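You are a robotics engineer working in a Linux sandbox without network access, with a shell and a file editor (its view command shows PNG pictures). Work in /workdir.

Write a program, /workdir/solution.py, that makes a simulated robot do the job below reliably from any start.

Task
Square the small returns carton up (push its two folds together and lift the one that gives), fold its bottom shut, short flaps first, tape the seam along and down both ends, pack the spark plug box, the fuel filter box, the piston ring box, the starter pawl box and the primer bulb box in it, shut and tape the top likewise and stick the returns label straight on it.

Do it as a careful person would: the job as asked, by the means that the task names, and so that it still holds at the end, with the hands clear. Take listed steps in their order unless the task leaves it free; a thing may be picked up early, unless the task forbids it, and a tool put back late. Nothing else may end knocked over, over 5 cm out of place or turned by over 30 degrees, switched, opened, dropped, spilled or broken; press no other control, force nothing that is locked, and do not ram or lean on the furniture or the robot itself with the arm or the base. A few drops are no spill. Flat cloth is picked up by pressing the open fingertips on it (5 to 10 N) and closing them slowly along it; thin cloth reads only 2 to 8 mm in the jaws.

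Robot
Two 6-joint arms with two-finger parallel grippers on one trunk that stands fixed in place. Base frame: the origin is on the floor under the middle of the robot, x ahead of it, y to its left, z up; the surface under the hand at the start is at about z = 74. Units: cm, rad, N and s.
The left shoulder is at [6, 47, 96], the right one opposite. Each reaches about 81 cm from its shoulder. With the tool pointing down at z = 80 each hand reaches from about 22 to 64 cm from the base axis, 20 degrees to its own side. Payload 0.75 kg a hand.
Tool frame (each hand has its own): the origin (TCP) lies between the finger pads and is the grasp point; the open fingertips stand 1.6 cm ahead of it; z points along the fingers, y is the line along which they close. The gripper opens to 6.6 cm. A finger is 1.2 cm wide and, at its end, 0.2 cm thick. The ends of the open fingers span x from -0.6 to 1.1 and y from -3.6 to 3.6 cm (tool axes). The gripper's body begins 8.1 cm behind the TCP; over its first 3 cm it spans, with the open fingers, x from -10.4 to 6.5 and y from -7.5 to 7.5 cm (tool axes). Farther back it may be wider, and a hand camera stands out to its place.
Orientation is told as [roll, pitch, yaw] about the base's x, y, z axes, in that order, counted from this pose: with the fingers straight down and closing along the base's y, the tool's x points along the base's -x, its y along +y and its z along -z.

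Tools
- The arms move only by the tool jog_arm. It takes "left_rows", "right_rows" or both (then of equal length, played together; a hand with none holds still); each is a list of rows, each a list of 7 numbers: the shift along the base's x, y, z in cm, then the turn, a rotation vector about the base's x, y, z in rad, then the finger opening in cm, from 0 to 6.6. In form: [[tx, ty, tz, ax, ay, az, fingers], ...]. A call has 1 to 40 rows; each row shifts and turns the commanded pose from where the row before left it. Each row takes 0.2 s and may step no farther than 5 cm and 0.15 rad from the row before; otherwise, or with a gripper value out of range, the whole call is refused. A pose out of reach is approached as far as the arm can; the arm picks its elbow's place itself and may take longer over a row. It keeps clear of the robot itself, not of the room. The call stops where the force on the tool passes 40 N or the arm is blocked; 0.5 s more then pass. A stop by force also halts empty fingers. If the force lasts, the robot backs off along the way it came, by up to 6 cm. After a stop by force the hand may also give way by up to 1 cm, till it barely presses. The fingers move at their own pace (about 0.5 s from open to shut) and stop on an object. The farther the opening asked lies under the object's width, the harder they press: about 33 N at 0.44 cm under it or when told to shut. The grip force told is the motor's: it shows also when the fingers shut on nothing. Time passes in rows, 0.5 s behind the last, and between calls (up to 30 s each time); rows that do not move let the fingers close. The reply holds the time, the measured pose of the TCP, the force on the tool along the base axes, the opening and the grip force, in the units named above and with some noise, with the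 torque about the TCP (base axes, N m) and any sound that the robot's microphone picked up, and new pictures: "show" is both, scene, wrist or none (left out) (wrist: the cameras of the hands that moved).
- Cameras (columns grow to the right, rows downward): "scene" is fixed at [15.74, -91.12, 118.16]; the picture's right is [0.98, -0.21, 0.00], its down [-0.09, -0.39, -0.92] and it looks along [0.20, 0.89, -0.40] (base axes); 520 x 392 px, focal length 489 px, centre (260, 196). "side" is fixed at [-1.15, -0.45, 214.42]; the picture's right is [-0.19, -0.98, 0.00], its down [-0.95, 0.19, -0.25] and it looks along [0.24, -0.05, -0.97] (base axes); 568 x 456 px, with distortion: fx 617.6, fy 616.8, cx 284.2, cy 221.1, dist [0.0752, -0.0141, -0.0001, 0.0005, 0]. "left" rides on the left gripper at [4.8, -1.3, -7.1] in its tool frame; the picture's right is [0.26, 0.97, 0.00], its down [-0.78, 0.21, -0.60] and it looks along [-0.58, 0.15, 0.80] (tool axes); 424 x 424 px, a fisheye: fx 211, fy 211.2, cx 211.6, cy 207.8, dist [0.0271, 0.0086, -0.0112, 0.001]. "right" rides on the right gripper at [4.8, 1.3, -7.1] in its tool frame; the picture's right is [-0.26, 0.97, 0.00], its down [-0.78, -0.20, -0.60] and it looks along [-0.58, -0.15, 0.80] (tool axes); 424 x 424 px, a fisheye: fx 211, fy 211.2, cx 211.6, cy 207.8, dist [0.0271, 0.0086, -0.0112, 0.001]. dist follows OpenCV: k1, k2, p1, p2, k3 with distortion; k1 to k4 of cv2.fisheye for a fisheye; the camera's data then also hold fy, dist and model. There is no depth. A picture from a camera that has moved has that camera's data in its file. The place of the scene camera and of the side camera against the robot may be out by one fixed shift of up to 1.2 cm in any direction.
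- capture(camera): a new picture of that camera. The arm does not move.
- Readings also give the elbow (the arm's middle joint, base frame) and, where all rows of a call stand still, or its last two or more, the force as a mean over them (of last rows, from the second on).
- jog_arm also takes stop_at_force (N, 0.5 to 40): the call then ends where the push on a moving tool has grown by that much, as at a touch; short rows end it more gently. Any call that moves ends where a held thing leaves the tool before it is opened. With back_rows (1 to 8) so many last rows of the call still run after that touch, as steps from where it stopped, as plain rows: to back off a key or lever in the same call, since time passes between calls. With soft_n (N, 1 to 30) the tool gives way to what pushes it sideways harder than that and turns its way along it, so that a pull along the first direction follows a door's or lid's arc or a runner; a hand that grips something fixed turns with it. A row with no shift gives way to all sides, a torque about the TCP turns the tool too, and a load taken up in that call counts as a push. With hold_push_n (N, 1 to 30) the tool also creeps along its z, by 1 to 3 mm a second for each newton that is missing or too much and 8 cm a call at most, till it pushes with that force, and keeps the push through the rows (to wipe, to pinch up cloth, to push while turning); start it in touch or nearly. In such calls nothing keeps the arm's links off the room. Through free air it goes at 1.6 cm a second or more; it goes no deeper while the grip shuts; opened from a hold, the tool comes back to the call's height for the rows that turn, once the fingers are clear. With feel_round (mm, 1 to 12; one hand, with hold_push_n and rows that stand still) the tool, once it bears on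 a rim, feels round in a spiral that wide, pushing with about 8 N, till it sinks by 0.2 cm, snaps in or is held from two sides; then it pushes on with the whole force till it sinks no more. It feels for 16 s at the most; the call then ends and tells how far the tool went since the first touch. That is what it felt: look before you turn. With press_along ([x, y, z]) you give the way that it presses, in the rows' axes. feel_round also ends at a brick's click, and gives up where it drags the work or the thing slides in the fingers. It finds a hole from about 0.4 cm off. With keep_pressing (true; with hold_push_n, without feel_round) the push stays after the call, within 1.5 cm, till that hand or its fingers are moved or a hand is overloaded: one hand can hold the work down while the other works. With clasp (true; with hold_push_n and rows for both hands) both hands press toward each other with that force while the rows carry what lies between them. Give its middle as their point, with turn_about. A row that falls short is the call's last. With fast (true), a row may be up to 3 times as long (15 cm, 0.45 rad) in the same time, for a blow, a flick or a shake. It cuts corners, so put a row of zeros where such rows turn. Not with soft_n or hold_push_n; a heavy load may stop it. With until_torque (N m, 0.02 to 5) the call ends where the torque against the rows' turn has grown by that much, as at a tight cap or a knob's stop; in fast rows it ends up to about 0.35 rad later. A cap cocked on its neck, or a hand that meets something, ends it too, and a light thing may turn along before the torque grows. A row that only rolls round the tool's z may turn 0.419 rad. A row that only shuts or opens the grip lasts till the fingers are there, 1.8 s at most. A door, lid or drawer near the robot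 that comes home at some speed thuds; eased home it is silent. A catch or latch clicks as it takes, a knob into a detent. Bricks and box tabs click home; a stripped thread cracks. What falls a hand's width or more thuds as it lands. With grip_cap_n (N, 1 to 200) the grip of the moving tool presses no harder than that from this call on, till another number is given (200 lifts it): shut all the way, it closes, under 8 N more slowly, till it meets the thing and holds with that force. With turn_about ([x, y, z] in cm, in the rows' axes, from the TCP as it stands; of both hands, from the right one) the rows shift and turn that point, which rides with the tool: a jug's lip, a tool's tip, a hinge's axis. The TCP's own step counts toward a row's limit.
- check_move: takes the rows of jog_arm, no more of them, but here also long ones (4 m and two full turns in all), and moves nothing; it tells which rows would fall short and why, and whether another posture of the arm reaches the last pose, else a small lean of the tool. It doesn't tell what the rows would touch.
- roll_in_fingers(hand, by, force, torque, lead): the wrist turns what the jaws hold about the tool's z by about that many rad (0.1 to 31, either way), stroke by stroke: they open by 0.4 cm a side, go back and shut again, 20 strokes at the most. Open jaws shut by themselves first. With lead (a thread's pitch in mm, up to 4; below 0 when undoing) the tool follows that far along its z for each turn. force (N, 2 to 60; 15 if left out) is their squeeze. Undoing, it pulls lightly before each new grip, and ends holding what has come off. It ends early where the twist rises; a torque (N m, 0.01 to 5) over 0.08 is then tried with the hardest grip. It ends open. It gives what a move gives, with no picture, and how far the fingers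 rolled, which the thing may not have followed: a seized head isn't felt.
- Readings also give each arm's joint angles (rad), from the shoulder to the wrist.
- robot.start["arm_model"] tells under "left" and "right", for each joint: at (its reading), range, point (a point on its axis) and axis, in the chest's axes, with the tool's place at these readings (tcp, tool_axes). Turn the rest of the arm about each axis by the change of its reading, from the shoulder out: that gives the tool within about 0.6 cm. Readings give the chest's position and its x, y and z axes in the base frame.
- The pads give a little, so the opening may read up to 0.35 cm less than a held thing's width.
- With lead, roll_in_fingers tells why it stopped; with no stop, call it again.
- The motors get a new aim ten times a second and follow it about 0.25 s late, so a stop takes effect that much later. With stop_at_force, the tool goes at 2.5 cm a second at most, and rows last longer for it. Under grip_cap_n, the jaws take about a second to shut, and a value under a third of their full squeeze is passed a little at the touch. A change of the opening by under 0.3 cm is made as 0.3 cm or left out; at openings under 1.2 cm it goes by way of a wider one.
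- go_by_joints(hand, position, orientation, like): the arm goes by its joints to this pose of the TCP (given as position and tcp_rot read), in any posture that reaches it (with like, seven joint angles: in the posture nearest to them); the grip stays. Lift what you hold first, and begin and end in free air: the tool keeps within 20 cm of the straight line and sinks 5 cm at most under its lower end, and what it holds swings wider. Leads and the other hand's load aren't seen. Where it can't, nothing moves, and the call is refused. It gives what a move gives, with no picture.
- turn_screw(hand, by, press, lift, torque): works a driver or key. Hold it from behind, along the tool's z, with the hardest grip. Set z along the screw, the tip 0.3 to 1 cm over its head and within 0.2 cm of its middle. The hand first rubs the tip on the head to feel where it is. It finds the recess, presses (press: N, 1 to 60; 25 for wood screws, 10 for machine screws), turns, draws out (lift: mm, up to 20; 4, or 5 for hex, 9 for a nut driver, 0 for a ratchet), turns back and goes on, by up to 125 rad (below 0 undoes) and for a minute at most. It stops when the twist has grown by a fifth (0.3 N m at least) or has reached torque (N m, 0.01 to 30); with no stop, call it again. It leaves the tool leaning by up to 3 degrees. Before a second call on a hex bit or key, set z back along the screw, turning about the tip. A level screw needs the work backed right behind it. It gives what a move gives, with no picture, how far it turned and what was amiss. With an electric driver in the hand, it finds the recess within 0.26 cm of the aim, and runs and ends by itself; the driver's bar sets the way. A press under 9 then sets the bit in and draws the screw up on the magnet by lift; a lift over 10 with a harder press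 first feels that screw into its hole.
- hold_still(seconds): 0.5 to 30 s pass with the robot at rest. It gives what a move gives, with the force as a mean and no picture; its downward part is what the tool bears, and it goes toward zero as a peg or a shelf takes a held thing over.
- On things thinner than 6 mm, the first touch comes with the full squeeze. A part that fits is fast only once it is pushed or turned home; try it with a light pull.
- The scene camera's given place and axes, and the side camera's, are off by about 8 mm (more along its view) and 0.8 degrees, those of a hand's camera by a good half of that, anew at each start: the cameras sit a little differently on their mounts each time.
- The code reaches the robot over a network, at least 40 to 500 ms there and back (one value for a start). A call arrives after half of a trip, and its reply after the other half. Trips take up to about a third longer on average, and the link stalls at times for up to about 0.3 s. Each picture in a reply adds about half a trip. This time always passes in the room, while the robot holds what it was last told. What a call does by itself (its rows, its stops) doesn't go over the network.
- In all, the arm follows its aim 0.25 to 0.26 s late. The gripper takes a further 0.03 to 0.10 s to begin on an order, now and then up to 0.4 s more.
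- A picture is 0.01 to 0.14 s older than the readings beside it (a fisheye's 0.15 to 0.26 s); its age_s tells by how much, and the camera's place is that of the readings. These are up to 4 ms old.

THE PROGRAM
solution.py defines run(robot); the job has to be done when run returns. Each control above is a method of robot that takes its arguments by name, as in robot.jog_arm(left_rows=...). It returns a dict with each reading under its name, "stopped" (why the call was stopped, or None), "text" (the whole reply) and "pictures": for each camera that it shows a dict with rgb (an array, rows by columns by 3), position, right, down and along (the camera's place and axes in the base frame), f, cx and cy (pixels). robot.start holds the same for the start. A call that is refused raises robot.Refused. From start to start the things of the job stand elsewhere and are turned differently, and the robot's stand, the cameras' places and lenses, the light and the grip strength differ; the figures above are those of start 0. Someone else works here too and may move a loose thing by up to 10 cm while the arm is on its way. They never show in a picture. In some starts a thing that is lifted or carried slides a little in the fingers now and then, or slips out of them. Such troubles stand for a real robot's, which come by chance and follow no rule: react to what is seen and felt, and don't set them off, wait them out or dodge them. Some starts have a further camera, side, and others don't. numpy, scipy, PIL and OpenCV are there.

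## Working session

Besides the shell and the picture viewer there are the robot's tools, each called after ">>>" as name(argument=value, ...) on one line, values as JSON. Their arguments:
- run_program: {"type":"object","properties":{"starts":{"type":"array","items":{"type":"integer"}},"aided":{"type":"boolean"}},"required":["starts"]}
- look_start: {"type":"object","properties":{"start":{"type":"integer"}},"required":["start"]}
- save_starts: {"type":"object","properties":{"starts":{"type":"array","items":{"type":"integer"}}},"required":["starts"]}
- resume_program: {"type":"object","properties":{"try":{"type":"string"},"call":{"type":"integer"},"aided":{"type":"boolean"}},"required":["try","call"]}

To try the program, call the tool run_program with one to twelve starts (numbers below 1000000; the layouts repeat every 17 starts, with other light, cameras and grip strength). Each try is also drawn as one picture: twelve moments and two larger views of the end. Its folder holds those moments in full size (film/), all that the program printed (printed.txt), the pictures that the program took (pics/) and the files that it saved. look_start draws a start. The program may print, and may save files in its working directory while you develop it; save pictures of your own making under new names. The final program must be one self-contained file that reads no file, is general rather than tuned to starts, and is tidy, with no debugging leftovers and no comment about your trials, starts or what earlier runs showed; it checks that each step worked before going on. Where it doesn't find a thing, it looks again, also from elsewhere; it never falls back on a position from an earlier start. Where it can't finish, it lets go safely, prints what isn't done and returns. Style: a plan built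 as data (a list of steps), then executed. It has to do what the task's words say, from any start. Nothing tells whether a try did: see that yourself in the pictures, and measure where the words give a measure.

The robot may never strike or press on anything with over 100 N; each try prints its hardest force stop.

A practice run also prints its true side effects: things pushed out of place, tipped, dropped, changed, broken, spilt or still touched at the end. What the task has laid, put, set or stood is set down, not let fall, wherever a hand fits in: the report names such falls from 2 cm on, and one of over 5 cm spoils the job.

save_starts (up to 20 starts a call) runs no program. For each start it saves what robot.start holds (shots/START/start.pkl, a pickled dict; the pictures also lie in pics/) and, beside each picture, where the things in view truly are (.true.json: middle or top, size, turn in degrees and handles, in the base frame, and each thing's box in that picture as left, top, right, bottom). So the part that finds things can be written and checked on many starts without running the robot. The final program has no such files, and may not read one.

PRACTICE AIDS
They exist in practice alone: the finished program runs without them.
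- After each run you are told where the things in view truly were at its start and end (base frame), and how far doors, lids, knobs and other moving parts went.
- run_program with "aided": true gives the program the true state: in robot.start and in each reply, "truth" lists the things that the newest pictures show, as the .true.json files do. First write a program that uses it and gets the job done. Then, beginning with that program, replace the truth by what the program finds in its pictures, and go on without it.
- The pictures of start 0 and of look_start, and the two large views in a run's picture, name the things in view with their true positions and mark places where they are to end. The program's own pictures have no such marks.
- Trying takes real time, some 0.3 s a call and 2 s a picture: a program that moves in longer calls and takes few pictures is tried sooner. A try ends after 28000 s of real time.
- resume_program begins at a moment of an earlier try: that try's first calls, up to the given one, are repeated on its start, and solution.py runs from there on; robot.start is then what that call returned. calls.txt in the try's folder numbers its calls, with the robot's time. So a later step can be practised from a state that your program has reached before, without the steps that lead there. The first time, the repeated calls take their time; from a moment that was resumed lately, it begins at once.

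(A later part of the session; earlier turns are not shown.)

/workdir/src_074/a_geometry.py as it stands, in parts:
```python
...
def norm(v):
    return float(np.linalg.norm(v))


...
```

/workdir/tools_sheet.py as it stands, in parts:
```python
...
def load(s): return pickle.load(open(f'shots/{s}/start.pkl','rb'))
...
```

```bash
cd /workdir && python - <<'E'
import cv2,numpy as np,json,glob
# search the wrist pictures of this run for the best view of the board, undistorted
def undist(f, look, size=640, fov=70):
    c=json.load(open(f[:-4]+'.json')); im=cv2.imread(f)
    p=np.array(c['position']); R=np.array([c['right'],c['down'],c['along']])
    z=look-p; z/=np.linalg.norm(z); x=np.cross(z,[0,0,1.]); x/=np.linalg.norm(x); y=np.cross(z,x)
    F=size/2/np.tan(np.radians(fov/2)); u,v=np.meshgrid(np.arange(size)-size/2,np.arange(size)-size/2)
    d=(u[...,None]*x+v[...,None]*y+F*z)@R.T
    th=np.arctan2(np.hypot(d[...,0],d[...,1]),d[...,2]); k=c['dist']
    r=th*(1+k[0]*th**2+k[1]*th**4+k[2]*th**6+k[3]*th**8)/np.hypot(d[...,0],d[...,1]+1e-9)
    return cv2.remap(im,(c['f']*r*d[...,0]+c['cx']).astype('f'),(c['f']*r*d[...,1]+c['cy']).astype('f'),cv2.INTER_CUBIC)
a=undist('runs/074_start109/pics/835_right.png',np.array([35.,3,84]),fov=55)
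best=[]
B=np.array([62.,1,88])
for f in glob.glob('runs/074_start109/pics/*_[lr]*.png'):
    c=json.load(open(f[:-4]+'.json')); d=B-np.array(c['position']); n=np.linalg.norm(d)
    if d@np.array(c['along'])/n>0.6 and d[0]/n>0.7 and int(f.split('/')[-1].split('_')[0])<120: best.append((n,f))
best.sort(); print(best[:4])
b=undist(best[0][1],B,fov=75)
cv2.imwrite('view/a.png',np.hstack([a,b]))
E
```

```text
[(np.float64(35.5013380029542), 'runs/074_start109/pics/066_right.png'), (np.float64(39.37533999853208), 'runs/074_start109/pics/058_left.png'), (np.float64(40.46752525173735), 'runs/074_start109/pics/000_left.png'), (np.float64(43.08091108600188), 'runs/074_start109/pics/028_left.png')]
```

View /workdir/view/a.png

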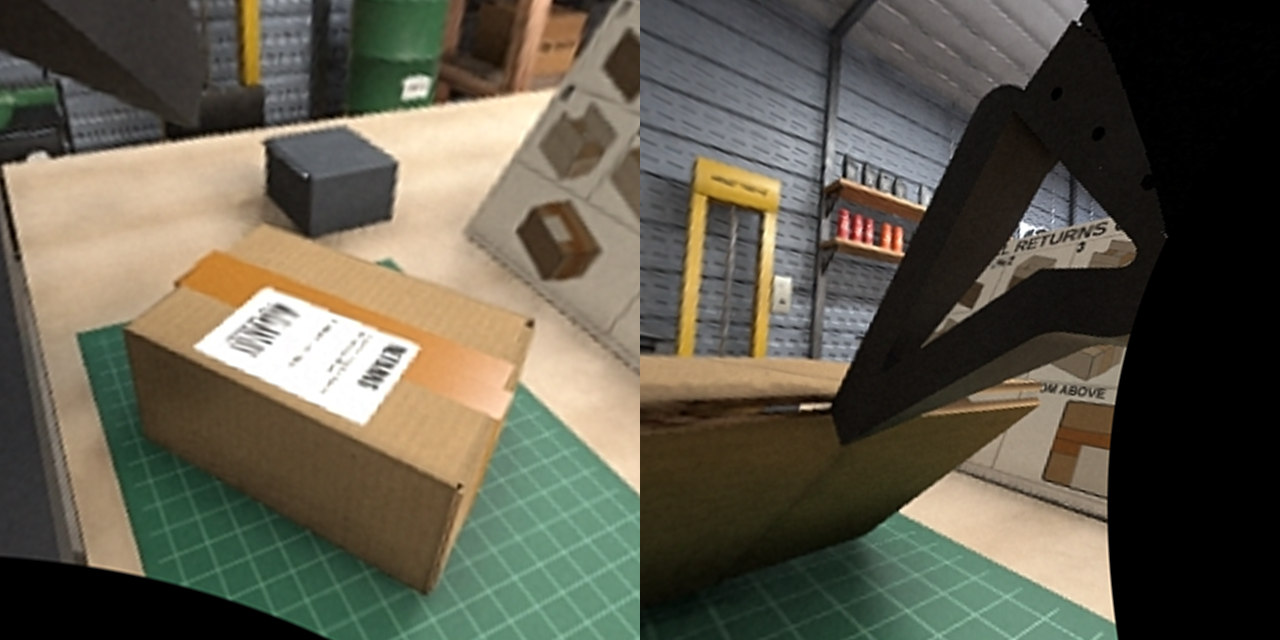

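```bash
cd /workdir && cat > dev/undist.py <<'E'
import cv2,numpy as np,json,glob
def undist(f, look, size=640, fov=70):
    c=json.load(open(f[:-4]+'.json')); im=cv2.imread(f)
    p=np.array(c['position']); R=np.array([c['right'],c['down'],c['along']])
    z=look-p; z/=np.linalg.norm(z); x=np.cross(z,[0,0,1.]); x/=np.linalg.norm(x); y=np.cross(z,x)
    F=size/2/np.tan(np.radians(fov/2)); u,v=np.meshgrid(np.arange(size)-size/2,np.arange(size)-size/2)
    d=(u[...,None]*x+v[...,None]*y+F*z)@R.T
    th=np.arctan2(np.hypot(d[...,0],d[...,1]),d[...,2]); k=c['dist']
    r=th*(1+k[0]*th**2+k[1]*th**4+k[2]*th**6+k[3]*th**8)/np.hypot(d[...,0],d[...,1]+1e-9)
    return cv2.remap(im,(c['f']*r*d[...,0]+c['cx']).astype('f'),(c['f']*r*d[...,1]+c['cy']).astype('f'),cv2.INTER_CUBIC)
E
python - <<'E'
import sys; sys.path.insert(0,'dev')
from undist import *
B=np.array([60.,1,84]); best=[]
for f in glob.glob('runs/074_start109/pics/*_[lr]*.png'):
    c=json.load(open(f[:-4]+'.json')); d=B-np.array(c['position']); n=np.linalg.norm(d)
    if d@np.array(c['along'])/n>0.6 and d[0]/n>0.5 and int(f.split('/')[-1].split('_')[0])<60: best.append((round(n),f))
best.sort(); print(best[:6])
cv2.imwrite('view/a.png',np.hstack([undist(f,B,500,55) for _,f in best[:3]]))
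E
```

```text
[(37, 'runs/074_start109/pics/059_right.png'), (38, 'runs/074_start109/pics/058_left.png'), (41, 'runs/074_start109/pics/000_left.png'), (43, 'runs/074_start109/pics/028_left.png'), (43, 'runs/074_start109/pics/029_right.png'), (44, 'runs/074_start109/pics/002_left.png')]
```

View /workdir/view/a.png

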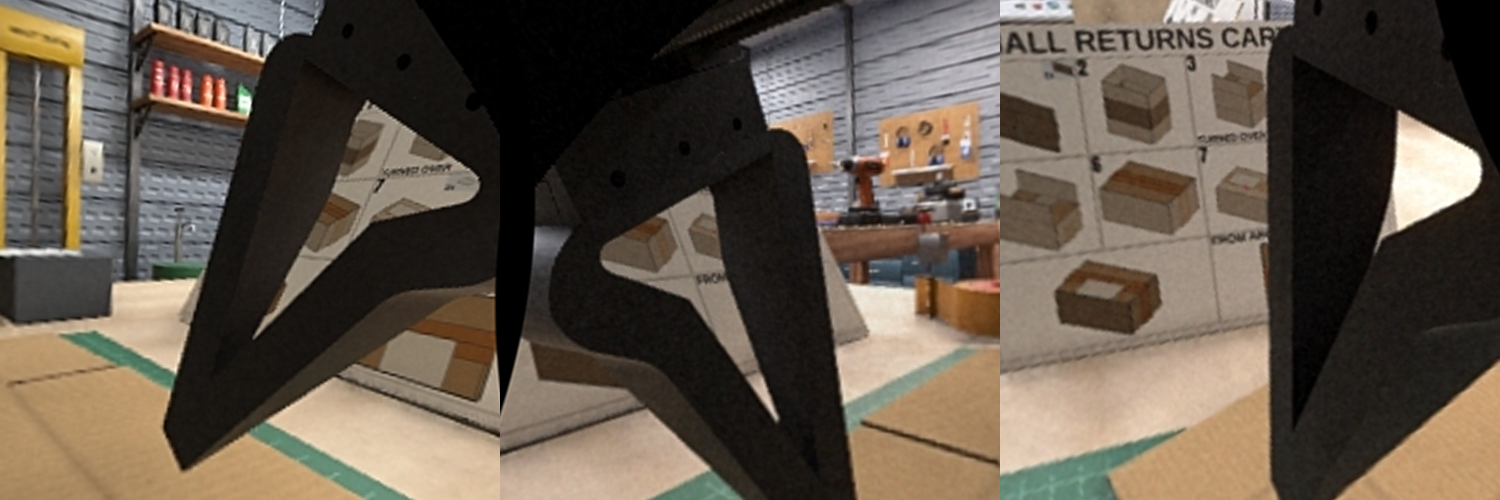

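```bash
cd /workdir && sed -n 60,160p src/a_geometry.py; cat src/b_arms.py
```

```text
def rot(axis, deg):
    return turned(unit(axis) * math.radians(deg))


def rotvec(R):
    return Rotation.from_matrix(R).as_rotvec()


def tool(z, x=None, y=None):
    """Tool axes with the fingers along z and its x (camera side) or y (closing line) as near as can be to the one given."""
    z = unit(z)
    y = np.cross(z, x) if y is None else np.asarray(y, float)
    y = unit(y - z * (y @ z))
    return np.column_stack([np.cross(y, z), y, z])


def leaning(toward, deg):
    """The direction that points down and by so many degrees toward a level direction."""
    return -EZ * cosd(deg) + toward * sind(deg)


def between(a, b, t):
    return a[0] + (b[0] - a[0]) * t, turned(rotvec(b[1] @ a[1].T) * t) @ a[1]


class Solid:
    """A box with its middle, its axes (columns) and its size."""

    def __init__(self, middle, axes, size):
        self.p, self.R, self.half = np.asarray(middle, float), np.asarray(axes, float), np.asarray(size, float) / 2

    def distance(self, points):
        d = np.abs((points - self.p) @ self.R) - self.half
        return np.linalg.norm(np.maximum(d, 0), axis=-1) + np.minimum(d.max(-1), 0)

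    def hides(self, eye, points, short=0.3):
        """Which of the points lie behind this box as seen from the eye."""
        o, d = (eye - self.p) @ self.R, (points - eye) @ self.R
        d = np.where(np.abs(d) < 1e-9, 1e-9, d)
        a, b = (-self.half - o) / d, (self.half - o) / d
        enter, leave = np.minimum(a, b).max(-1), np.maximum(a, b).min(-1)
        return (enter < leave) & (leave > 0) & (enter < 1 - short / np.linalg.norm(d, axis=-1))

    def outline(self):
        return self.half[:2] * np.array([(1, 1), (-1, 1), (-1, -1), (1, -1)])

    def corners(self):
        return self.p + np.array([(*corner, z) for corner in self.outline() for z in (-self.half[2], self.half[2])]) @ self.R.T

    def marks(self, eye, spacing):
        """Points on the edges that face the eye (in halves of the size) and each one's direction, in the solid's own axes."""
        e, h, corners = (eye - self.p) @ self.R, self.half[2], self.outline()
        onward = np.roll(corners, -1, 0)
        facing = ((onward - corners)[:, ::-1] * vec(1, -1) * (e[:2] - corners)).sum(1) > 0
        thick, lines = self.half.min() > 0.3, []
        for a, b, side, before in zip(corners, onward, facing, np.roll(facing, 1)):
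            lines += [((*a, s * h), (*b, s * h)) for s in (-1, 1) if side != (s * e[2] > h) or side and thick]
            lines += [((*a, -h), (*a, h))] * int(side != before or side and thick and len(corners) == 4)
        a, b = np.reshape(lines, (-1, 2, 3)).transpose(1, 0, 2)
        lengths = np.linalg.norm(b - a, axis=1)
        counts = np.ceil(lengths / spacing - 0.3).astype(int)
        shares = np.array([(k + 0.5) / n for n in counts for k in range(n)])
        a, b, lengths = (np.repeat(v, counts, axis=0) for v in (a, b, lengths))
        return (a + (b - a) * shares[:, None]) / self.half, (b - a) / lengths[:, None]


class Drum(Solid):
    """A cylinder along the z of its axes."""

    def outline(self):
        return self.half[0] * np.array([heading(a)[:2] for a in range(0, 360, 15)])

    def distance(self, points):
        q = (points - self.p) @ self.R
        return np.maximum(np.hypot(q[..., 0], q[..., 1]) - self.half[0], np.abs(q[..., 2]) - self.half[2])

    def hides(self, eye, points, short=0.3):
        return Solid(self.p, self.R, self.half * vec(1.6, 1.6, 2)).hides(eye, points, short)


class Blade(Solid):
    """A thin plate that tapers to one corner."""

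    def outline(self):
        return self.half[:2] * np.array([(-1, -0.48), (1, -1), (0.16, 1), (-1, 0.95)])

    def hides(self, eye, points, short=0.3):
        o, d, corners = (eye - self.p) @ self.R, (points - eye) @ self.R, self.outline()
        at = o[:2] - o[2] * d[:, :2] / np.where(np.abs(d[:, 2:]) < 1e-9, 1e-9, d[:, 2:])
        inward = (np.roll(corners, -1, 0) - corners)[:, ::-1] * vec(-1, 1)
        return super().hides(eye, points, short) & (((at[:, None] - corners) * inward).sum(-1) > 0).all(1)


# ---------------------------------------------------------------- arms

HANDS = ('left', 'right')
SIDE = {'left': -1, 'right': 1}
OPEN = 6.6
UPPER, BEND, FORE, WRIST = math.hypot(30, 6), math.atan2(6, 30), 30.0, 20.0
LOW = vec(-3.05, -1.80, 0.06, -3.05, -1.82, -3.05)
HIGH = vec(3.05, 1.21, 3.08, 3.05, 2.18, 3.05)
FRICTION = np.radians([0.16, 0.48, 0.11, 0.17, 0.25, 0.14])  # how far each joint trails its aim
LOADED = np.radians([0, 0.082, 0.082, 0, 0, 0])  # and how much farther for each N m on it
SAG = np.radians([0, 0.188, 0.094, 0.5, 0.4, 0.9])  # how far each N m bends it
BIAS = vec(0.018, 0.02, 0.025, 0.03, 0.03, 0.03)  # the most, in rad, that each may be left off besides
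STRAIGHT = 0.13  # rad: a wrist bent by less counts as straight
TIP = vec(0.3, 0, 1.6)  # the point between the fingertips, from the TCP: every pose below is that of this point
DOWN = np.diag([-1.0, 1.0, -1.0])
EMPTY = 0.0, np.zeros(3)
# How far an arm's build is likely to be off: its joints' zeros, its camera's turn and place, its foot's tilt and place, its links' lengths.
FLAWS = np.r_[np.radians([1.2, 0.5, 0.5, 4, 4, 4]), np.radians([0.4] * 3), [0.5] * 3, np.radians([0.3] * 2), 0.5, 0.3, 0.3, 0.15, 0.15]


def about_z(a):
    c, s = math.cos(a), math.sin(a)
    return np.array([[c, -s, 0], [s, c, 0], [0, 0, 1.0]])


def about_y(a):
    c, s = math.cos(a), math.sin(a)
    return np.array([[c, 0, s], [0, 1.0, 0], [-s, 0, c]])


def shoulder(hand):
    return vec(6, -47 * SIDE[hand], 96)


def hand_for(place):
    return 'left' if place[1] > 0 else 'right'


def links(hand, q):
    """Elbow, wrist and tool axes at these joint angles."""
    s = SIDE[hand]
    waist = about_z(s * q[0])
    elbow = shoulder(hand) + UPPER * (waist @ about_y(q[1] + BEND))[:, 2]
    fore = waist @ about_y(q[1] + q[2])
    return elbow, elbow + FORE * fore[:, 2], fore @ about_z(s * q[3]) @ about_y(q[4]) @ about_z(s * q[5])


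def forward(hand, q):
    _, wrist, R = links(hand, q)
    return wrist + R @ (TIP + WRIST * EZ), R


def inverse(hand, p, R, near=None, bent=False):
    """Joint angles for a pose, and the margin to the nearest limit (below zero: out of reach).
    The wrist is bent forward, or back if so asked, or whichever is nearer to the angles given."""
    s = SIDE[hand]
    w = p - R @ (TIP + WRIST * EZ) - shoulder(hand)
    spare = (UPPER + FORE - 0.6 - norm(w)) / 10
    d = min(max(norm(w), 5), UPPER + FORE - 0.3)
    waist = math.atan2(w[1], w[0])
    lean = math.atan2(math.hypot(w[0], w[1]), w[2])
    upper = lean - math.acos((UPPER ** 2 + d * d - FORE ** 2) / (2 * UPPER * d)) - BEND
    fore = lean + math.acos((FORE ** 2 + d * d - UPPER ** 2) / (2 * FORE * d))
    M = (about_z(waist) @ about_y(fore)).T @ R
    pitch = math.acos(np.clip(M[2, 2], -1, 1))
    roll, spin = s * math.atan2(M[1, 2], M[0, 2]), s * math.atan2(M[2, 1], -M[2, 0])
    q = vec(s * waist, upper, fore - upper, roll, pitch, spin)
    flipped = vec(*q[:3], wrap(roll + math.pi, math.tau), -pitch, wrap(spin + math.pi, math.tau))
    if bent or near is not None and np.abs(flipped - near).sum() < np.abs(q - near).sum():
        q = flipped
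    return q, min(spare, (q - LOW).min(), (HIGH - q).min())


def within_reach(hand, p, R):
    """The pose, with the tool leaned away from its shoulder as far as the arm's length asks."""
    for _ in range(20):
        w = p - R @ (TIP + WRIST * EZ) - shoulder(hand)
        if norm(w) < 58.5:
            break
        R = turned(unit(np.cross(R[:, 2], w)) * (norm(w) - 58.45) / 22) @ R
    return p, R


def weight_moments(hand, q, load):
    """What the arm's own weight and its load (kg, and where in the hand) do to each joint, in N m."""
    s, top = SIDE[hand], shoulder(hand)
    elbow, wrist, R = links(hand, q)
    level = about_z(s * q[0])[:, 1]
    fore = (wrist - elbow) / FORE
    axes = (s * EZ, level, level, s * fore, rot(fore, s * math.degrees(q[3])) @ level, s * R[:, 2])
    masses = ((0.8, (top + elbow) / 2, 2), (0.85, (elbow + wrist) / 2, 3), (0.9, wrist + R @ vec(-1.5, 0, 9), 6),
              (load[0], wrist + R @ (TIP + WRIST * EZ + load[1]), 6))
    return vec(*(sum(np.cross(at - pivot, -0.098 * mass * EZ) @ axis for mass, at, last in masses if j < last)
                 for j, (pivot, axis) in enumerate(zip((top, top, elbow, elbow, wrist, wrist), axes))))


def hand_points(opening):
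    """Points on the outside of a hand, in tool axes from the point between its fingertips."""
    points = []
    for back in (0, 0.7, 1.5, 2.5, 3.5, 4.5, 5.5, 7.3, 9.2):
        half, thick = min(0.6 + 0.37 * back, 3.2), min(0.2 + 0.39 * back, 2.3)
        points += [(x * half, s * (opening / 2 + y * thick), -back) for x in (-1, 0, 1) for y in (0, 1) for s in (-1, 1)]
    points += [(x * (3.0 - 0.12 * abs(y)) - 0.3, y, z) for x in (-1, 0, 1) for y in np.linspace(-7.7, 7.7, 9) for z in (-9.4, -12.5)]
    points += [(x, y, z) for x, z in ((4, -8.6), (5.4, -8.1), (6.3, -9.3), (5.2, -10.6)) for y in (-2.2, 0, 2.2)]
    points += [(x, y, z) for x, z in ((-5.5, -13), (-7, -12), (-8.6, -11.2), (-10.2, -11.6), (-11.2, -13.8), (-7.5, -16)) for y in (-2.3, 0, 2.3)]
    points += [(x, y, z) for x in (-3, 2.6) for y in (-2.8, 2.8) for z in (-15, -18, -21.6, -24)]
    return np.array(points, float)


def arm_solids(hand, q, opening):
    elbow, wrist, R = links(hand, q)
    parts = (((0, 0, -1.5), (3, opening + 2, 3)), ((0, 0, -6), (6, opening + 4.6, 6.4)), ((-0.3, 0, -10.9), (6, 15.4, 3.3)),
             ((4.6, 0, -9.4), (3.6, 4.6, 2.8)), ((-8, 0, -13.6), (6.4, 4.6, 4.8)), ((-0.3, 0, -18.5), (6, 6, 12)))
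    solids = [Solid(wrist + R @ (TIP + WRIST * EZ + middle), R, size) for middle, size in parts]
    level = about_z(SIDE[hand] * q[0])[:, 1]
    return solids + [Solid((a + b) / 2, tool(b - a, y=level), (7, 7, norm(b - a) + 4)) for a, b in ((shoulder(hand), elbow), (elbow, wrist))]


def clearance(hand, qs, outline, solids):
    """For each set of joint angles, the least distance from the hand's outline and the forearm to the solids."""
    points = []
    for q in qs:
        elbow, wrist, R = links(hand, q)
        points.append(np.vstack([wrist + (outline + TIP + WRIST * EZ) @ R.T, np.linspace(elbow, wrist, 6)]))
    radius = np.r_[np.zeros(len(outline)), np.full(6, 3.5)]
    return np.min([(solid.distance(np.array(points)) - radius).min(1) for solid in solids], axis=0)


class Arm:
    """One arm: its flaws, what it was last told, and where it truly is."""

    def __init__(self, hand, reply):
        self.hand = hand
        self.calibrate(np.zeros(len(FLAWS)))
        self.bias = np.zeros(6)
        self.lead = np.zeros(6)
        self.load = EMPTY
        self.cargo = np.zeros((0, 3))
        self.adrift = False
        self.grip = OPEN
        self.read(reply)
        self.rest()
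        self.sent = forward(hand, self.joints - SAG * weight_moments(hand, self.joints, EMPTY))

    def read(self, reply):
        hand = self.hand
        R = Rotation.from_euler('xyz', reply[hand + '_tcp_rot']).as_matrix() @ DOWN
        self.told = np.array(reply[hand + '_position'], float) + R @ TIP, R
        self.joints = np.delete(np.array(reply[hand + '_joint angles'], float), 2)
        self.force = np.array(reply[hand + '_contact_force'], float)
        self.opening = reply[hand + '_opening']

    def calibrate(self, flaws):
        self.offset, self.mount, tilt, self.foot, self.longer = np.split(flaws, (6, 12, 14, 17))
        self.tilt = turned((*tilt, 0))

    def adopt(self, flaws):
        """Goes on from where it is with newly learnt flaws."""
        sent = self.sent
        self.calibrate(flaws)
        self.rest()
        self.sent = sent

    def pose_at(self, q):
        """The hand's true pose at these true joint angles."""
        top, (elbow, wrist, R) = shoulder(self.hand), links(self.hand, q)
        reach = (elbow - top) * (1 + self.longer[0] / UPPER) + (wrist - elbow) * (1 + self.longer[1] / FORE) + R @ (TIP + WRIST * EZ)
        return top + self.foot + self.tilt @ reach, self.tilt @ R

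    def joints_for(self, p, R, near=None, bent=False):
        q = inverse(self.hand, p, R, near, bent)[0]
        return inverse(self.hand, p + forward(self.hand, q)[0] - self.pose_at(q)[0], self.tilt.T @ R, near, bent)

    @property
    def pose(self):
        (p, R), (a, A), (b, B) = self.told, forward(self.hand, self.joints), self.pose_at(self.joints + self.offset)
        return p + b - a, B @ A.T @ R

    @property
    def error(self):
        return self.pose[0] - self.aim[0]

    def rest(self):
        """Take the arm's aim to be where it is, as the robot does after a stop."""
        self.sent, self.aim, self.q = self.told, self.pose, self.joints + self.offset
        self.driven = self.q - self.bias

    def learn(self):
        """In free air, what is left between the aim and the hand is allowed for from now on."""
        if norm(self.error) > 1.8:
            raise Stopped('the %s hand is held up by something' % self.hand)
        self.bias = np.clip(self.bias + self.joints + self.offset - self.q, -BIAS, BIAS)

    def ease(self, q):
        """How far, in rad, these true joint angles keep from the joints' limits and from a straight wrist."""
        readings = q - self.offset
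        return min((readings - LOW).min(), (HIGH - readings).min(), abs(readings[4]) - 0.2)

    def command(self, q):
        """The joint angles to ask for in order to get these true ones, with friction and sag allowed for."""
        self.aim, self.q = self.pose_at(q), q
        driven, moments = q - self.bias, weight_moments(self.hand, q, self.load)
        band = 0.92 * (FRICTION + LOADED * np.abs(moments))
        self.lead, self.driven = np.clip(self.lead + 12 * (driven - self.driven), -band, band), driven
        return np.clip(driven - self.offset + self.lead - SAG * moments, LOW, HIGH)

    def row_to(self, q, grip):
        """The row that takes the hand to these true joint angles, and whether it gets there."""
        self.grip = grip
        p, R = forward(self.hand, self.command(q))
        tcp = self.sent[0] - self.sent[1] @ TIP
        shift, turn = p - R @ TIP - tcp, rotvec(R @ self.sent[1].T)
        share = min(1, 4.9 / (norm(shift) + 1e-9), 0.148 / (norm(turn) + 1e-9))
        R = turned(turn * share) @ self.sent[1]
        self.sent = tcp + shift * share + R @ TIP, R
        return [round(float(v), 5) for v in (*shift * share, *turn * share, grip)], share == 1


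class Hands:
    """Moves both arms along true poses."""

    def __init__(self, robot, obstacles):
        self.robot, self.obstacles = robot, obstacles
        self.arms = {hand: Arm(hand, robot.start) for hand in HANDS}
        self.sounds = []

    def __getitem__(self, hand):
        return self.arms[hand]

    def call(self, name, **arguments):
        try:
            reply = getattr(self.robot, name)(**arguments)
        except self.robot.Refused as refusal:
            raise Failed(str(refusal))
        if 'left_tcp_rot' in reply:
            for arm in self.arms.values():
                arm.read(reply)
        self.sounds += [word for line in re.findall('heard: (.*)', reply['text']) for word in re.findall('[a-z]+', line)]
        return reply

    def heard(self, sound):
        """How often this sound has been heard since it was last asked for."""
        heard, self.sounds = self.sounds.count(sound), [other for other in self.sounds if other != sound]
        return heard

    def play(self, tracks, wait=0):
        """Runs tracks: for each hand a list of joint angles, each with an opening."""
        rows, before = [], {hand: self[hand].q for hand in tracks}
        for k in range(max(map(len, tracks.values()))):
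            goal = {hand: track[min(k, len(track) - 1)] for hand, track in tracks.items()}
            n = max(self.rows_between(hand, before[hand], q, 4.4, 0.13) for hand, (q, _) in goal.items())
            rows += [{hand: (before[hand] + (q - before[hand]) * (i + 1) / n, grip) for hand, (q, grip) in goal.items()} for i in range(n)]
            before = {hand: q for hand, (q, _) in goal.items()}
        rows += rows[-1:] * wait
        while rows:
            straight = lambda row: [hand for hand, (q, _) in row.items() if abs(q[4] - self[hand].offset[4]) < STRAIGHT]
            # With a straight wrist a pose does not tell its joints apart, so that stretch is done by the joints.
            beyond = next((k for k, row in enumerate(rows) if not straight(row)), len(rows) - 1)
            if straight(rows[0]) and all([self.by_joints(hand, q) for hand, (q, _) in rows[beyond].items()]):
                rows = rows[beyond:]
            part = {hand + '_rows': [] for hand in tracks}
            for _ in range(40):
                steps = {hand: self[hand].row_to(*rows[0][hand]) for hand in tracks}
                for hand, (row, _) in steps.items():
                    part[hand + '_rows'].append(row)
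                if all(there for _, there in steps.values()):
                    rows.pop(0)
                if not rows or straight(rows[0]):
                    break
            reply = self.call('jog_arm', show='none', **part)
            astray = [hand for hand in tracks if np.abs(self[hand].joints + self[hand].offset - self[hand].q).max() > 0.5]
            if reply['stopped'] or astray or 'out of reach' in reply['text']:
                for hand, arm in self.arms.items():
                    if not self.by_joints(hand, arm.joints + arm.offset if hand in tracks else arm.q):
                        arm.rest()
                        arm.adrift = True
                raise Stopped(reply['stopped'] or 'the arm fell short')

    def by_joints(self, hand, q):
        """The robot's own move by its joints, which also settles what the arm was last told. Tells whether the robot took it."""
        arm = copy.copy(self[hand])
        joints = arm.command(q)
        p, R = forward(hand, joints)
        try:
            self.call('go_by_joints', hand=hand, position=(p - R @ TIP).tolist(), like=np.insert(joints, 2, 0).tolist(),
                      orientation=Rotation.from_matrix(R @ DOWN).as_euler('xyz').tolist())
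        except Failed:
            return False
        self[hand].command(q)
        self[hand].sent, self[hand].adrift = (p, R), False
        return True

    @staticmethod
    def rows_between(hand, a, b, step, turn):
        poses = [forward(hand, a + (b - a) * t) for t in np.linspace(0, 1, 5)]
        longest = max(max(norm(u[0] - v[0]) / step, norm(rotvec(u[1] @ v[1].T)) / turn) for u, v in zip(poses, poses[1:]))
        return max(1, math.ceil(max(4 * longest, np.abs(b - a).max() / 0.25) - 1e-6))

    def move(self, step=3.0, turn=0.11, wait=0, **paths):
        """Straight lines through the waypoints (position, axes, opening) of each hand; what is left out stays."""
        paths = {hand: path if isinstance(path, list) else [path] for hand, path in paths.items()}
        at = {hand: (*self[hand].aim, self[hand].grip) for hand in paths}
        q = {hand: self[hand].q for hand in paths}
        tracks = {hand: [] for hand in paths}
        for k in range(max(map(len, paths.values()))):
            to = {}
            for hand, path in paths.items():
                point = (*path[min(k, len(path) - 1)], None, None, None)
                to[hand] = tuple(old if new is None else new for old, new in zip(at[hand], point))
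            n = max(1, *(math.ceil(max(norm(to[h][0] - at[h][0]) / step, norm(rotvec(to[h][1] @ at[h][1].T)) / turn) - 1e-6) for h in paths))
            for hand in paths:
                for i in range(n):
                    q[hand] = self.solve(hand, between(at[hand], to[hand], (i + 1) / n), q[hand])
                    tracks[hand].append((q[hand], to[hand][2]))
            at = to
        self.play(tracks, wait)

    def follow(self, poses, **options):
        """Both hands through a list of waypoints, each of which names the hands."""
        self.move(**{hand: [pose[hand] for pose in poses] for hand in poses[0]}, **options)

    def shift(self, step=3.0, **shifts):
        self.move(step=step, **{hand: (self[hand].aim[0] + shift,) for hand, shift in shifts.items()})

    def solve(self, hand, pose, near):
        q, margin = self[hand].joints_for(*pose, near)
        if margin < -0.15 or np.abs(q - near).max() > 2.0:
            raise Failed('the %s hand cannot get there' % hand)
        return q

    def room(self, route, grips, solids):
        """By how much a route of joint angles keeps more than its due distance from the solids and from the other arm."""
        samples = {hand: [self[hand].q] for hand in HANDS}
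        for a, b in zip(route, route[1:]):
            n = max(self.rows_between(hand, a[hand], b[hand], 3, 0.2) for hand in a)
            for hand in HANDS:
                samples[hand] += list(np.linspace(a[hand], b[hand], n + 1)[1:]) if hand in a else [self[hand].q] * n
        spare = 9
        for hand, other in (HANDS, HANDS[::-1]):
            if hand in grips:
                qs, outline = samples[hand], np.vstack([hand_points(grips[hand])[::2], self[hand].cargo])
                gaps = np.minimum(clearance(hand, qs, outline, solids), [
                    clearance(hand, [q], outline, arm_solids(other, o, grips.get(other, self[other].grip)))[0] for q, o in zip(qs, samples[other])])
                steps = np.arange(len(qs))
                due = np.minimum(3, np.minimum(gaps[0] + 0.3 * steps, gaps[-1] + 0.3 * steps[::-1]))
                strain = max(weight_moments(hand, q, self[hand].load)[1] for q in qs[1:-1] or qs)
                spare = min(spare, (gaps - due).min(), 12.5 - strain)
        return spare

    def swing(self, bent=False, **goals):
        """A move through free air, evenly in all joints, by a detour where something is in the way."""
        grips = {hand: goal[2] if len(goal) > 2 else self[hand].grip for hand, goal in goals.items()}
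        start, end = {hand: self[hand].q for hand in goals}, {hand: self[hand].joints_for(*goal[:2], bent=bent)[0] for hand, goal in goals.items()}
        solids, rng = self.obstacles(), np.random.default_rng(0)

        def raised(qs, up):
            poses = {hand: forward(hand, q) for hand, q in qs.items()}
            return {hand: np.clip(inverse(hand, *within_reach(hand, p + up * EZ, R), qs[hand])[0], LOW + 0.1, HIGH - 0.1) for hand, (p, R) in poses.items()}

        def routes():
            yield start, end
            for up in (5, 10, 16):
                yield start, raised(start, up), raised(end, up), end
            for k in range(60):
                a, b = raised(start, rng.uniform(0, 12)), raised(end, rng.uniform(0, 12))
                via = {hand: (a[hand] + b[hand]) / 2 + rng.normal(vec(-0.5, -0.5, -0.3, 0, 0, 0)) * (0.15 + k / 150) for hand in goals}
                yield start, a, {hand: np.clip(q, LOW + 0.1, HIGH - 0.1) for hand, q in via.items()}, b, end

        best = -99, None
        for route in routes():
            best = max(best, (self.room(route, grips, solids), route), key=lambda pair: pair[0])
            if best[0] > -0.5:
                break
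        if best[0] < -2.5:
            raise Failed('there is no way for the %s hand' % ' and '.join(goals))
        self.play({hand: [(qs[hand], grips[hand]) for qs in best[1][1:]] for hand in goals}, 1)
        for hand in goals:
            if self[hand].adrift:
                self.by_joints(hand, self[hand].q)
            self[hand].learn()

    def settle(self, tolerance=0.15, **goals):
        """A move that ends in free air, with what the soft joints leave over taken out."""
        hands = [hand for hand in HANDS if hand in goals]
        self.move(wait=1, **goals)
        for _ in range(3):
            hands = [hand for hand in hands if norm(self[hand].error) > tolerance]
            if not hands:
                break
            for hand in hands:
                self[hand].learn()
            self.move(wait=1, **{hand: () for hand in hands})
```

```bash
cd /workdir && cat src/d3_eyes.py
```

```text
# ---------------------------------------------------------------- looking

# Poses from which both hands look at the mat: the way and lean of the fingers, their spin, their distance, and whether the wrist is bent back.
TOUR = ((35, 40, 0, 26, False), (110, 25, -60, 26, False), (95, 55, 30, 34, False),
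        (95, 55, -150, 34, True), (35, 40, -120, 26, True), (35, 40, 90, 26, True))
# Poses from which the right hand looks over its side of the table: the place, and the way and lean of the fingers. The left hand mirrors them.
SURVEY = (((36, -35, 100), EY, 8), ((50, -33, 97), EX, 8))
WIDER_SURVEY = (((42, -18, 104), EX, 8), ((30, -42, 95), EX, 8), ((48, -44, 95), EY, 8))
FAR_SURVEY = (((44, -24, 104), EX, 18), ((50, -35, 106), EX, 8), ((41, -44, 103), EX, 12), ((62, -32, 106), EX, 35))
WORKSPACE = vec(14, -64), vec(96, 64)
SEEN = 0.35  # the share of its edges by which a thing counts as seen


class Eyes:
    """Finds the things in the pictures of the hands' cameras, and keeps where they were last seen."""

    def __init__(self, hands):
        self.hands = hands
        self.mat = None
        self.places = {}

    def views(self, *hands):
        H = self.hands
        return [View(H[hand], H[HANDS[hand == 'left']], H.call('capture', camera=hand)['pictures'][hand]) for hand in hands or HANDS]

    def survey(self, poses, hands=HANDS):
        views = []
        for place, way, lean in poses:
            mirrors = {hand: vec(1, SIDE[hand], 1) for hand in hands}
            self.hands.swing(**{hand: (place * mirror, tool(leaning(way * mirror, lean), x=-EX), OPEN) for hand, mirror in mirrors.items()})
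            views += self.views(*hands)
        return views

    def calibrate(self):
        """Looks at the mat from many poses to learn how the arms and cameras are off, and tells all that was seen."""
        views = []
        for middle in (vec(42, 0, MAT), vec(39, 3, MAT)):
            for way, lean, spin, distance, bent in TOUR:
                fingers = {hand: leaning(heading(SIDE[hand] * way), lean) for hand in HANDS}
                self.hands.swing(bent=bent, **{hand: (middle - distance * z, rot(z, SIDE[hand] * spin) @ tool(z, x=-EZ), OPEN) for hand, z in fingers.items()})
                views += self.views()
            views += self.survey(SURVEY)
            flaws, mat, misfit = calibrate(views)
            if misfit < 0.3:
                break
        else:
            raise Failed('the mat is not seen well enough')
        self.mat = mat
        for hand in HANDS:
            self.hands[hand].adopt(flaws[hand])
        for view in views:
            view.other.calibrate(flaws[view.other.hand])
            view.mask()
        return views

    def solids(self, but=()):
        """The things on the table, as they were last seen."""
        solids = [solid for name, x in self.places.items() if name not in but for solid in KINDS[name].shape(x).values()]
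        if 'label' in self.places and 'label' not in but:
            p, R = lying(self.places['label'], (TABLE + FEEDER_TOP) / 2)
            solids.append(Solid(p + 2.6 * R[:, 0], R, (12, 12, FEEDER_TOP - TABLE)))
        return solids

    def obstacles(self, but=()):
        """The table, the robot's own deck, the leaning board behind the mat, and the things."""
        mat, lean = vec(38, 2, MAT) if self.mat is None else self.mat, rot(EY, 30)
        return [Solid(mat + vec(21, 0, -10.2 + 8 * (not self.places)), np.eye(3), (80, 200, 20)), Solid(vec(-13, 0, 63.3), np.eye(3), (60, 160, 40)),
                Solid(mat + vec(18, 2, 0) + 15 * lean[:, 2], lean, (0.5, 46, 30))] + self.solids(but)

    def spot(self, name, views, near=None):
        """Looks for a thing in these pictures, near a place or all over the table, and notes where it lies. Tells whether it is there."""
        low, high = WORKSPACE if near is None else (near[:2] - 16, near[:2] + 16)
        skip = self.solids(but=[name]) + [Solid(self.mat, np.eye(3), (31, 41, 1))] * (KINDS[name].colour is is_green)
        x, support = KINDS[name].find(views, low, high, skip)
        if support > SEEN:
            self.places[name] = x
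        return support > SEEN

    def find(self, name, views=()):
        """Finds a thing in the pictures given, or else looks round for it."""
        if views and self.spot(name, views):
            return
        views = self.survey(SURVEY)
        if not self.spot(name, views) and not self.spot(name, views + self.survey(WIDER_SURVEY)):
            raise Failed('the %s is not to be seen' % name)

    def still_there(self, name, *hands):
        """Looks at a thing again and notes where it is now. Tells whether it lay about where it was thought to."""
        views, old = self.views(*hands), self.places[name]
        x, support = KINDS[name].refit(views, old, 0.6)
        if support > SEEN:
            self.places[name] = x
        elif not self.spot(name, views, old):
            self.find(name)
            return False
        new = self.places[name]
        return norm((new - old)[:2]) < 1.5 and abs(wrap(new[2] - old[2])) < 12

    def redness(self, hand, *patches):
        """How red, against green, each of these patches of points is in a hand's picture."""
        view, = self.views(hand)
        return [np.median(shades(sample(view.tone, view.project(points)))[1]) for points in patches]

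    def carton(self, c, flaps):
        """Finds the standing carton and the angles of these flaps: where it is thought to be, then round that place, then from elsewhere."""
        views = self.views()
        for reach, poses, enough in ((0, (), 0.3), (8, (), 0.27), (12, SURVEY[:1], 0.22)):
            views += self.survey(poses)
            found, support = find_carton(views, c, flaps, reach)
            if support > enough:
                return found
        raise Failed('the carton is not to be seen standing on the mat')

    def rather(self, other, c):
        """Whether the carton looks more like this other one than as it is thought to be."""
        views = self.views()
        return refit_carton(views, other)[1] > refit_carton(views, c)[1] + 0.04

    def held_gun(self, held, around):
        """How the gun lies in the right hand."""
        for _ in range(2):
            found, support = find_held_gun(self.views(), self.hands['right'].pose, held, around)
            if support > 0.22:
                return found
        raise Failed('the tape gun is not to be seen in the hand')

    def held_label(self, way):
        """How far the label in the left hand is shifted to the left and turned."""
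        aside, turn, support = find_held_label(self.views('right'), self.hands['left'].pose[0], way)
        if support < SEEN:
            raise Failed('the label is not to be seen in the hand')
        return aside, turn

    def feeder_empty(self, x):
        """Whether the feeder's dark top shows where the white label lay."""
        (view,), (p, R) = self.views('left'), lying(x, FEEDER_TOP)
        light, top = shades(view.tone)[0], np.array([p + R @ vec(along, aside, 0) for along in range(-1, 6) for aside in range(-3, 4)])
        return np.percentile(sample(light, view.project(top)), 40) < np.percentile(light, 95) - 0.3

    def label(self, x, height):
        """The label's place and turn, if it lies flat near x at this height."""
        model = lambda x: {'label': Solid(*lying(x, height), (*LABEL, 0.02))}
        x, support, _ = best_fit(self.views(), model, [x + turn * EZ for turn in (0, -12, 12)], (1, 1, 6), is_white, SEEN)
        return x if support > SEEN else None

    def packed(self, hand, c, name):
        """Whether a box is seen at its place on the carton's floor."""
        model = lambda x: {**c.panels(), name: Solid(*lying(x, FLOOR + BOXES[name][2] / 2), BOXES[name])}
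        colour = lambda tone: np.maximum(KINDS[name].colour(tone), 1 - is_card(tone))
        return fit(self.views(hand), model, self.places[name], (0.6, 0.6, 7), colour, [name])[1] > 0.2

    @staticmethod
    def taped(views, c, end):
        """Which spots of the seam are taped, from its middle toward an end (-1 or 1) and down the wall there."""
        way = end * c.seam
        spots = [(c.top + s * way, way, EZ) for s in (np.arange(6) + 0.5) * LONG / 12]
        spots += [(c.top + (LONG / 2 + BOARD) * way - h * EZ, EZ, way) for h in (1.1, 2.8, 4.2)]
        return [max(tape_contrast(view, *spot) for view in views) > 0.07 for spot in spots]
```

```bash
cd /workdir && cat src/[a-f]*.py > solution.py && cp solution.py sol_075.py && head -12 solution.py && python -m pyflakes solution.py 2>&1 | head; grep -n "truth\|open(\|pickle\|/workdir" solution.py
```

```text
import collections
import copy
import itertools
import math
import re

import cv2
import numpy as np
from scipy.optimize import least_squares, minimize
from scipy.spatial.transform import Rotation

# ---------------------------------------------------------------- geometry
python3.13: No module named pyflakes
```

>>> run_program(starts=[111,112,113,114,115,116,117,118,119,120,121,122])

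```text
start 111: the program ran to its end; ended at 1702 s after 788 calls; force stops 0; side effects: none; picture: runs/075_start111/film.png
truly, at the start (base frame, cm): small returns carton middle [48.3, 4.8, 74.4], turned -102.0 degrees; spark plug box middle [37.6, 31.2, 75.3], turned 34.0 degrees; small returns carton inside top [44.0, 5.8, 82.0], turned -102.0 degrees; fuel filter box middle [46.5, 29.9, 75.7], turned -96.0 degrees; piston ring box middle [31.6, -23.7, 75.0], turned -168.0 degrees; starter pawl box middle [37.1, -32.1, 75.2], turned -93.0 degrees; primer bulb box middle [47.7, -24.9, 75.6], turned -89.0 degrees; returns label middle [60.0, 33.9, 81.5], turned -71.0 degrees; small returns carton back bottom flap middle [36.4, -7.9, 75.3], turned to 0.0 degrees (shut 90.0, open 0.0); small returns carton right bottom flap middle [36.0, -11.4, 74.6], turned to -0.0 degrees (shut 90.0, open 0.0); small returns carton left bottom flap middle [40.8, 10.1, 75.0], turned to 0.0 degrees (shut 90.0, open 0.0); small returns carton front bottom flap middle [39.6, 6.7, 74.4], turned to 0.0 degrees (shut 90.0, open 0.0); small returns carton back wall middle [45.1, -9.8, 75.3], turned to 178.0 degrees (shut 90.0, open 0.0); small returns carton left wall middle [49.1, 8.3, 75.0], turned to 2.0 degrees (shut 90.0, open 0.0); small returns carton back top flap middle [53.8, -11.7, 75.3], turned to 0.0 degrees (shut 90.0, open 0.0); small returns carton left top flap middle [57.4, 6.4, 75.0], turned to 0.0 degrees (shut 90.0, open 0.0)
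truly, at the end (base frame, cm): small returns carton middle [48.5, 7.6, 79.4], turned -58.0 degrees; spark plug box middle [45.2, 3.2, 75.8], turned -149.0 degrees; small returns carton inside top [42.0, 3.5, 75.0], turned -58.0 degrees; fuel filter box middle [43.2, 7.6, 76.5], turned -146.0 degrees; piston ring box middle [35.4, 6.2, 75.9], turned 124.0 degrees; starter pawl box middle [42.3, -3.8, 76.1], turned -146.0 degrees; primer bulb box middle [37.5, 0.6, 76.1], turned 33.0 degrees; returns label middle [39.3, 1.6, 84.7], turned -146.0 degrees; small returns carton left top flap middle [38.3, 9.5, 84.1], turned to 90.2 degrees (shut 90.0, open 0.0); small returns carton back top flap middle [39.0, 1.0, 84.5], turned to 90.3 degrees (shut 90.0, open 0.0); small returns carton left wall middle [36.1, 12.7, 79.4], turned to 87.9 degrees (shut 90.0, open 0.0); small returns carton right top flap middle [46.0, -3.0, 84.1], turned to 90.0 degrees (shut 90.0, open 0.0); small returns carton front top flap middle [45.3, 5.6, 84.5], turned to 90.2 degrees (shut 90.0, open 0.0); small returns carton back wall middle [35.8, -1.1, 79.4], turned to 92.1 degrees (shut 90.0, open 0.0); small returns carton right wall middle [48.1, -6.2, 79.4], turned to 87.9 degrees (shut 90.0, open 0.0); small returns carton left bottom flap middle [38.3, 9.5, 74.7], turned to 89.7 degrees (shut 90.0, open 0.0)
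truly, parts that move: small returns carton back bottom flap turns from 90 (shut) to 0 (open) degrees: 0 at the start, -1.5 to 90.4 on the way, 90 at the end; small returns carton right bottom flap turns from 90 (shut) to 0 (open) degrees: -0 at the start, -0 to 152.8 on the way, 89.7 at the end; small returns carton left bottom flap turns from 90 (shut) to 0 (open) degrees: 0 at the start, 0 to 151.5 on the way, 89.7 at the end; small returns carton front bottom flap turns from 90 (shut) to 0 (open) degrees: 0 at the start, -1.4 to 90.4 on the way, 90 at the end; small returns carton back wall turns from 90 (shut) to 0 (open) degrees: 178 at the start, 46.6 to 178 on the way, 92.1 at the end; small returns carton left wall turns from 90 (shut) to 0 (open) degrees: 2 at the start, 2 to 133.4 on the way, 87.9 at the end; small returns carton back top flap turns from 90 (shut) to 0 (open) degrees: 0 at the start, -51.7 to 90.3 on the way, 90.3 at the end; small returns carton left top flap turns from 90 (shut) to 0 (open) degrees: 0 at the start, 0 to 149.3 on the way, 90.2 at the end
Trying to tape the bottom seam: stopped in row 27 (right hand): the held thing left the tool; the commanded pose is now the measured one.
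The carton is packed, taped and labelled.

start 112: the program ran to its end; ended at 1468 s after 740 calls; force stops 0; side effects: none; picture: runs/075_start112/film.png
truly, at the start (base frame, cm): spark plug box middle [37.8, 34.9, 75.3], turned 106.0 degrees; small returns carton inside top [42.1, 8.0, 82.0], turned -108.0 degrees; fuel filter box middle [31.4, 31.0, 75.7], turned -97.0 degrees; piston ring box middle [34.5, -25.6, 75.0], turned -96.0 degrees; starter pawl box middle [45.4, -49.0, 75.2], turned -117.0 degrees; primer bulb box middle [51.5, -24.9, 75.6], turned -64.0 degrees; returns label middle [47.6, 37.8, 81.5], turned -115.0 degrees; small returns carton back bottom flap middle [33.2, -4.9, 75.3], turned to 0.0 degrees (shut 90.0, open 0.0); small returns carton right bottom flap middle [32.4, -8.3, 74.6], turned to -0.0 degrees (shut 90.0, open 0.0); small returns carton back wall middle [41.6, -7.7, 75.3], turned to 178.0 degrees (shut 90.0, open 0.0); small returns carton right wall middle [40.5, -11.0, 74.6], turned to 2.0 degrees (shut 90.0, open 0.0); small returns carton right top flap middle [48.6, -13.7, 74.6], turned to -0.0 degrees (shut 90.0, open 0.0); small returns carton back top flap middle [50.0, -10.5, 75.3], turned to 0.0 degrees (shut 90.0, open 0.0); small returns carton left bottom flap middle [39.4, 12.6, 75.0], turned to 0.0 degrees (shut 90.0, open 0.0); small returns carton front bottom flap middle [37.9, 9.4, 74.4], turned to 0.0 degrees (shut 90.0, open 0.0); small returns carton left wall middle [47.4, 9.9, 75.0], turned to 2.0 degrees (shut 90.0, open 0.0)
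truly, at the end (base frame, cm): small returns carton middle [48.2, 7.3, 79.4], turned -58.0 degrees; small returns carton inside top [41.7, 3.3, 75.0], turned -58.0 degrees; fuel filter box middle [43.1, 7.5, 76.5], turned 34.0 degrees; piston ring box middle [35.3, 5.7, 75.9], turned 123.0 degrees; starter pawl box middle [41.9, -4.0, 76.1], turned -147.0 degrees; primer bulb box middle [37.5, 0.4, 76.1], turned 123.0 degrees; returns label middle [39.2, 1.3, 84.7], turned -147.0 degrees; small returns carton left top flap middle [38.0, 9.4, 83.9], turned to 92.5 degrees (shut 90.0, open 0.0); small returns carton back top flap middle [38.7, 0.7, 84.5], turned to 90.3 degrees (shut 90.0, open 0.0); small returns carton left wall middle [35.9, 12.5, 79.4], turned to 87.6 degrees (shut 90.0, open 0.0); small returns carton right top flap middle [45.6, -3.3, 84.1], turned to 90.7 degrees (shut 90.0, open 0.0); small returns carton front top flap middle [44.9, 5.3, 84.5], turned to 90.3 degrees (shut 90.0, open 0.0); small returns carton back wall middle [35.4, -1.3, 79.4], turned to 92.4 degrees (shut 90.0, open 0.0); small returns carton right wall middle [47.7, -6.5, 79.4], turned to 87.6 degrees (shut 90.0, open 0.0); small returns carton left bottom flap middle [38.0, 9.4, 74.7], turned to 89.7 degrees (shut 90.0, open 0.0); label feeder middle [50.0, 36.7, 77.7], turned -115.0 degrees
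truly, parts that move: small returns carton back bottom flap turns from 90 (shut) to 0 (open) degrees: 0 at the start, -1.5 to 90.4 on the way, 90 at the end; small returns carton right bottom flap turns from 90 (shut) to 0 (open) degrees: -0 at the start, -0 to 153.3 on the way, 89.7 at the end; small returns carton back wall turns from 90 (shut) to 0 (open) degrees: 178 at the start, 47.3 to 178 on the way, 92.4 at the end; small returns carton right wall turns from 90 (shut) to 0 (open) degrees: 2 at the start, 2 to 132.7 on the way, 87.6 at the end; small returns carton right top flap turns from 90 (shut) to 0 (open) degrees: -0 at the start, -0 to 149 on the way, 90.7 at the end; small returns carton back top flap turns from 90 (shut) to 0 (open) degrees: 0 at the start, -50 to 90.4 on the way, 90.3 at the end; small returns carton left bottom flap turns from 90 (shut) to 0 (open) degrees: 0 at the start, 0 to 152.8 on the way, 89.7 at the end; small returns carton front bottom flap turns from 90 (shut) to 0 (open) degrees: 0 at the start, -1.4 to 90.4 on the way, 90 at the end
Trying to pack the primer bulb box: the primer bulb box is not to be seen.
The carton is packed, taped and labelled.

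start 113: the program ran to its end; ended at 1894 s after 783 calls; force stops 0; side effects: none; picture: runs/075_start113/film.png
truly, at the start (base frame, cm): small returns carton middle [41.8, 5.5, 74.4], turned -70.0 degrees; spark plug box middle [37.8, 33.6, 75.3], turned 152.0 degrees; small returns carton inside top [37.6, 4.0, 82.0], turned -70.0 degrees; fuel filter box middle [48.3, 31.3, 75.7], turned 54.0 degrees; piston ring box middle [34.4, -22.8, 75.1], turned 41.0 degrees; starter pawl box middle [36.2, -46.4, 75.2], turned -115.0 degrees; primer bulb box middle [46.8, -27.2, 75.6], turned -101.0 degrees; returns label middle [58.9, 33.6, 81.5], turned -72.0 degrees; small returns carton back bottom flap middle [38.6, -11.6, 75.3], turned to 0.0 degrees (shut 90.0, open 0.0); small returns carton back wall middle [46.9, -8.6, 75.3], turned to 178.0 degrees (shut 90.0, open 0.0); small returns carton front bottom flap middle [33.5, 2.5, 74.4], turned to 0.0 degrees (shut 90.0, open 0.0); small returns carton left wall middle [40.6, 8.8, 75.0], turned to 2.0 degrees (shut 90.0, open 0.0); small returns carton left bottom flap middle [32.6, 5.9, 75.0], turned to 0.0 degrees (shut 90.0, open 0.0); small returns carton left top flap middle [48.6, 11.7, 75.0], turned to 0.0 degrees (shut 90.0, open 0.0); small returns carton front top flap middle [50.2, 8.5, 74.4], turned to 0.0 degrees (shut 90.0, open 0.0); small returns carton back top flap middle [55.3, -5.6, 75.3], turned to 0.0 degrees (shut 90.0, open 0.0)
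truly, at the end (base frame, cm): small returns carton middle [35.2, -1.8, 79.4], turned 121.0 degrees; spark plug box middle [38.6, 1.6, 75.9], turned -149.0 degrees; small returns carton inside top [41.8, 2.2, 75.0], turned 121.0 degrees; fuel filter box middle [40.5, -2.2, 76.6], turned -148.0 degrees; piston ring box middle [48.3, -0.7, 75.9], turned 121.0 degrees; starter pawl box middle [41.7, 9.4, 76.1], turned 31.0 degrees; primer bulb box middle [45.9, 4.6, 76.1], turned -59.0 degrees; returns label middle [58.9, 33.6, 81.5], turned -72.0 degrees; small returns carton right top flap middle [38.0, 8.8, 84.2], turned to 88.7 degrees (shut 90.0, open 0.0); small returns carton front top flap middle [37.8, -0.2, 86.8], turned to 53.1 degrees (shut 90.0, open 0.0); small returns carton right wall middle [35.9, 12.1, 79.4], turned to 87.6 degrees (shut 90.0, open 0.0); small returns carton back top flap middle [45.5, 5.1, 86.8], turned to 53.1 degrees (shut 90.0, open 0.0); small returns carton left top flap middle [45.3, -4.0, 84.1], turned to 90.8 degrees (shut 90.0, open 0.0); small returns carton left wall middle [47.4, -7.2, 79.4], turned to 87.6 degrees (shut 90.0, open 0.0); small returns carton back wall middle [48.1, 6.6, 79.4], turned to 92.4 degrees (shut 90.0, open 0.0); small returns carton left bottom flap middle [45.3, -4.0, 74.7], turned to 89.7 degrees (shut 90.0, open 0.0)
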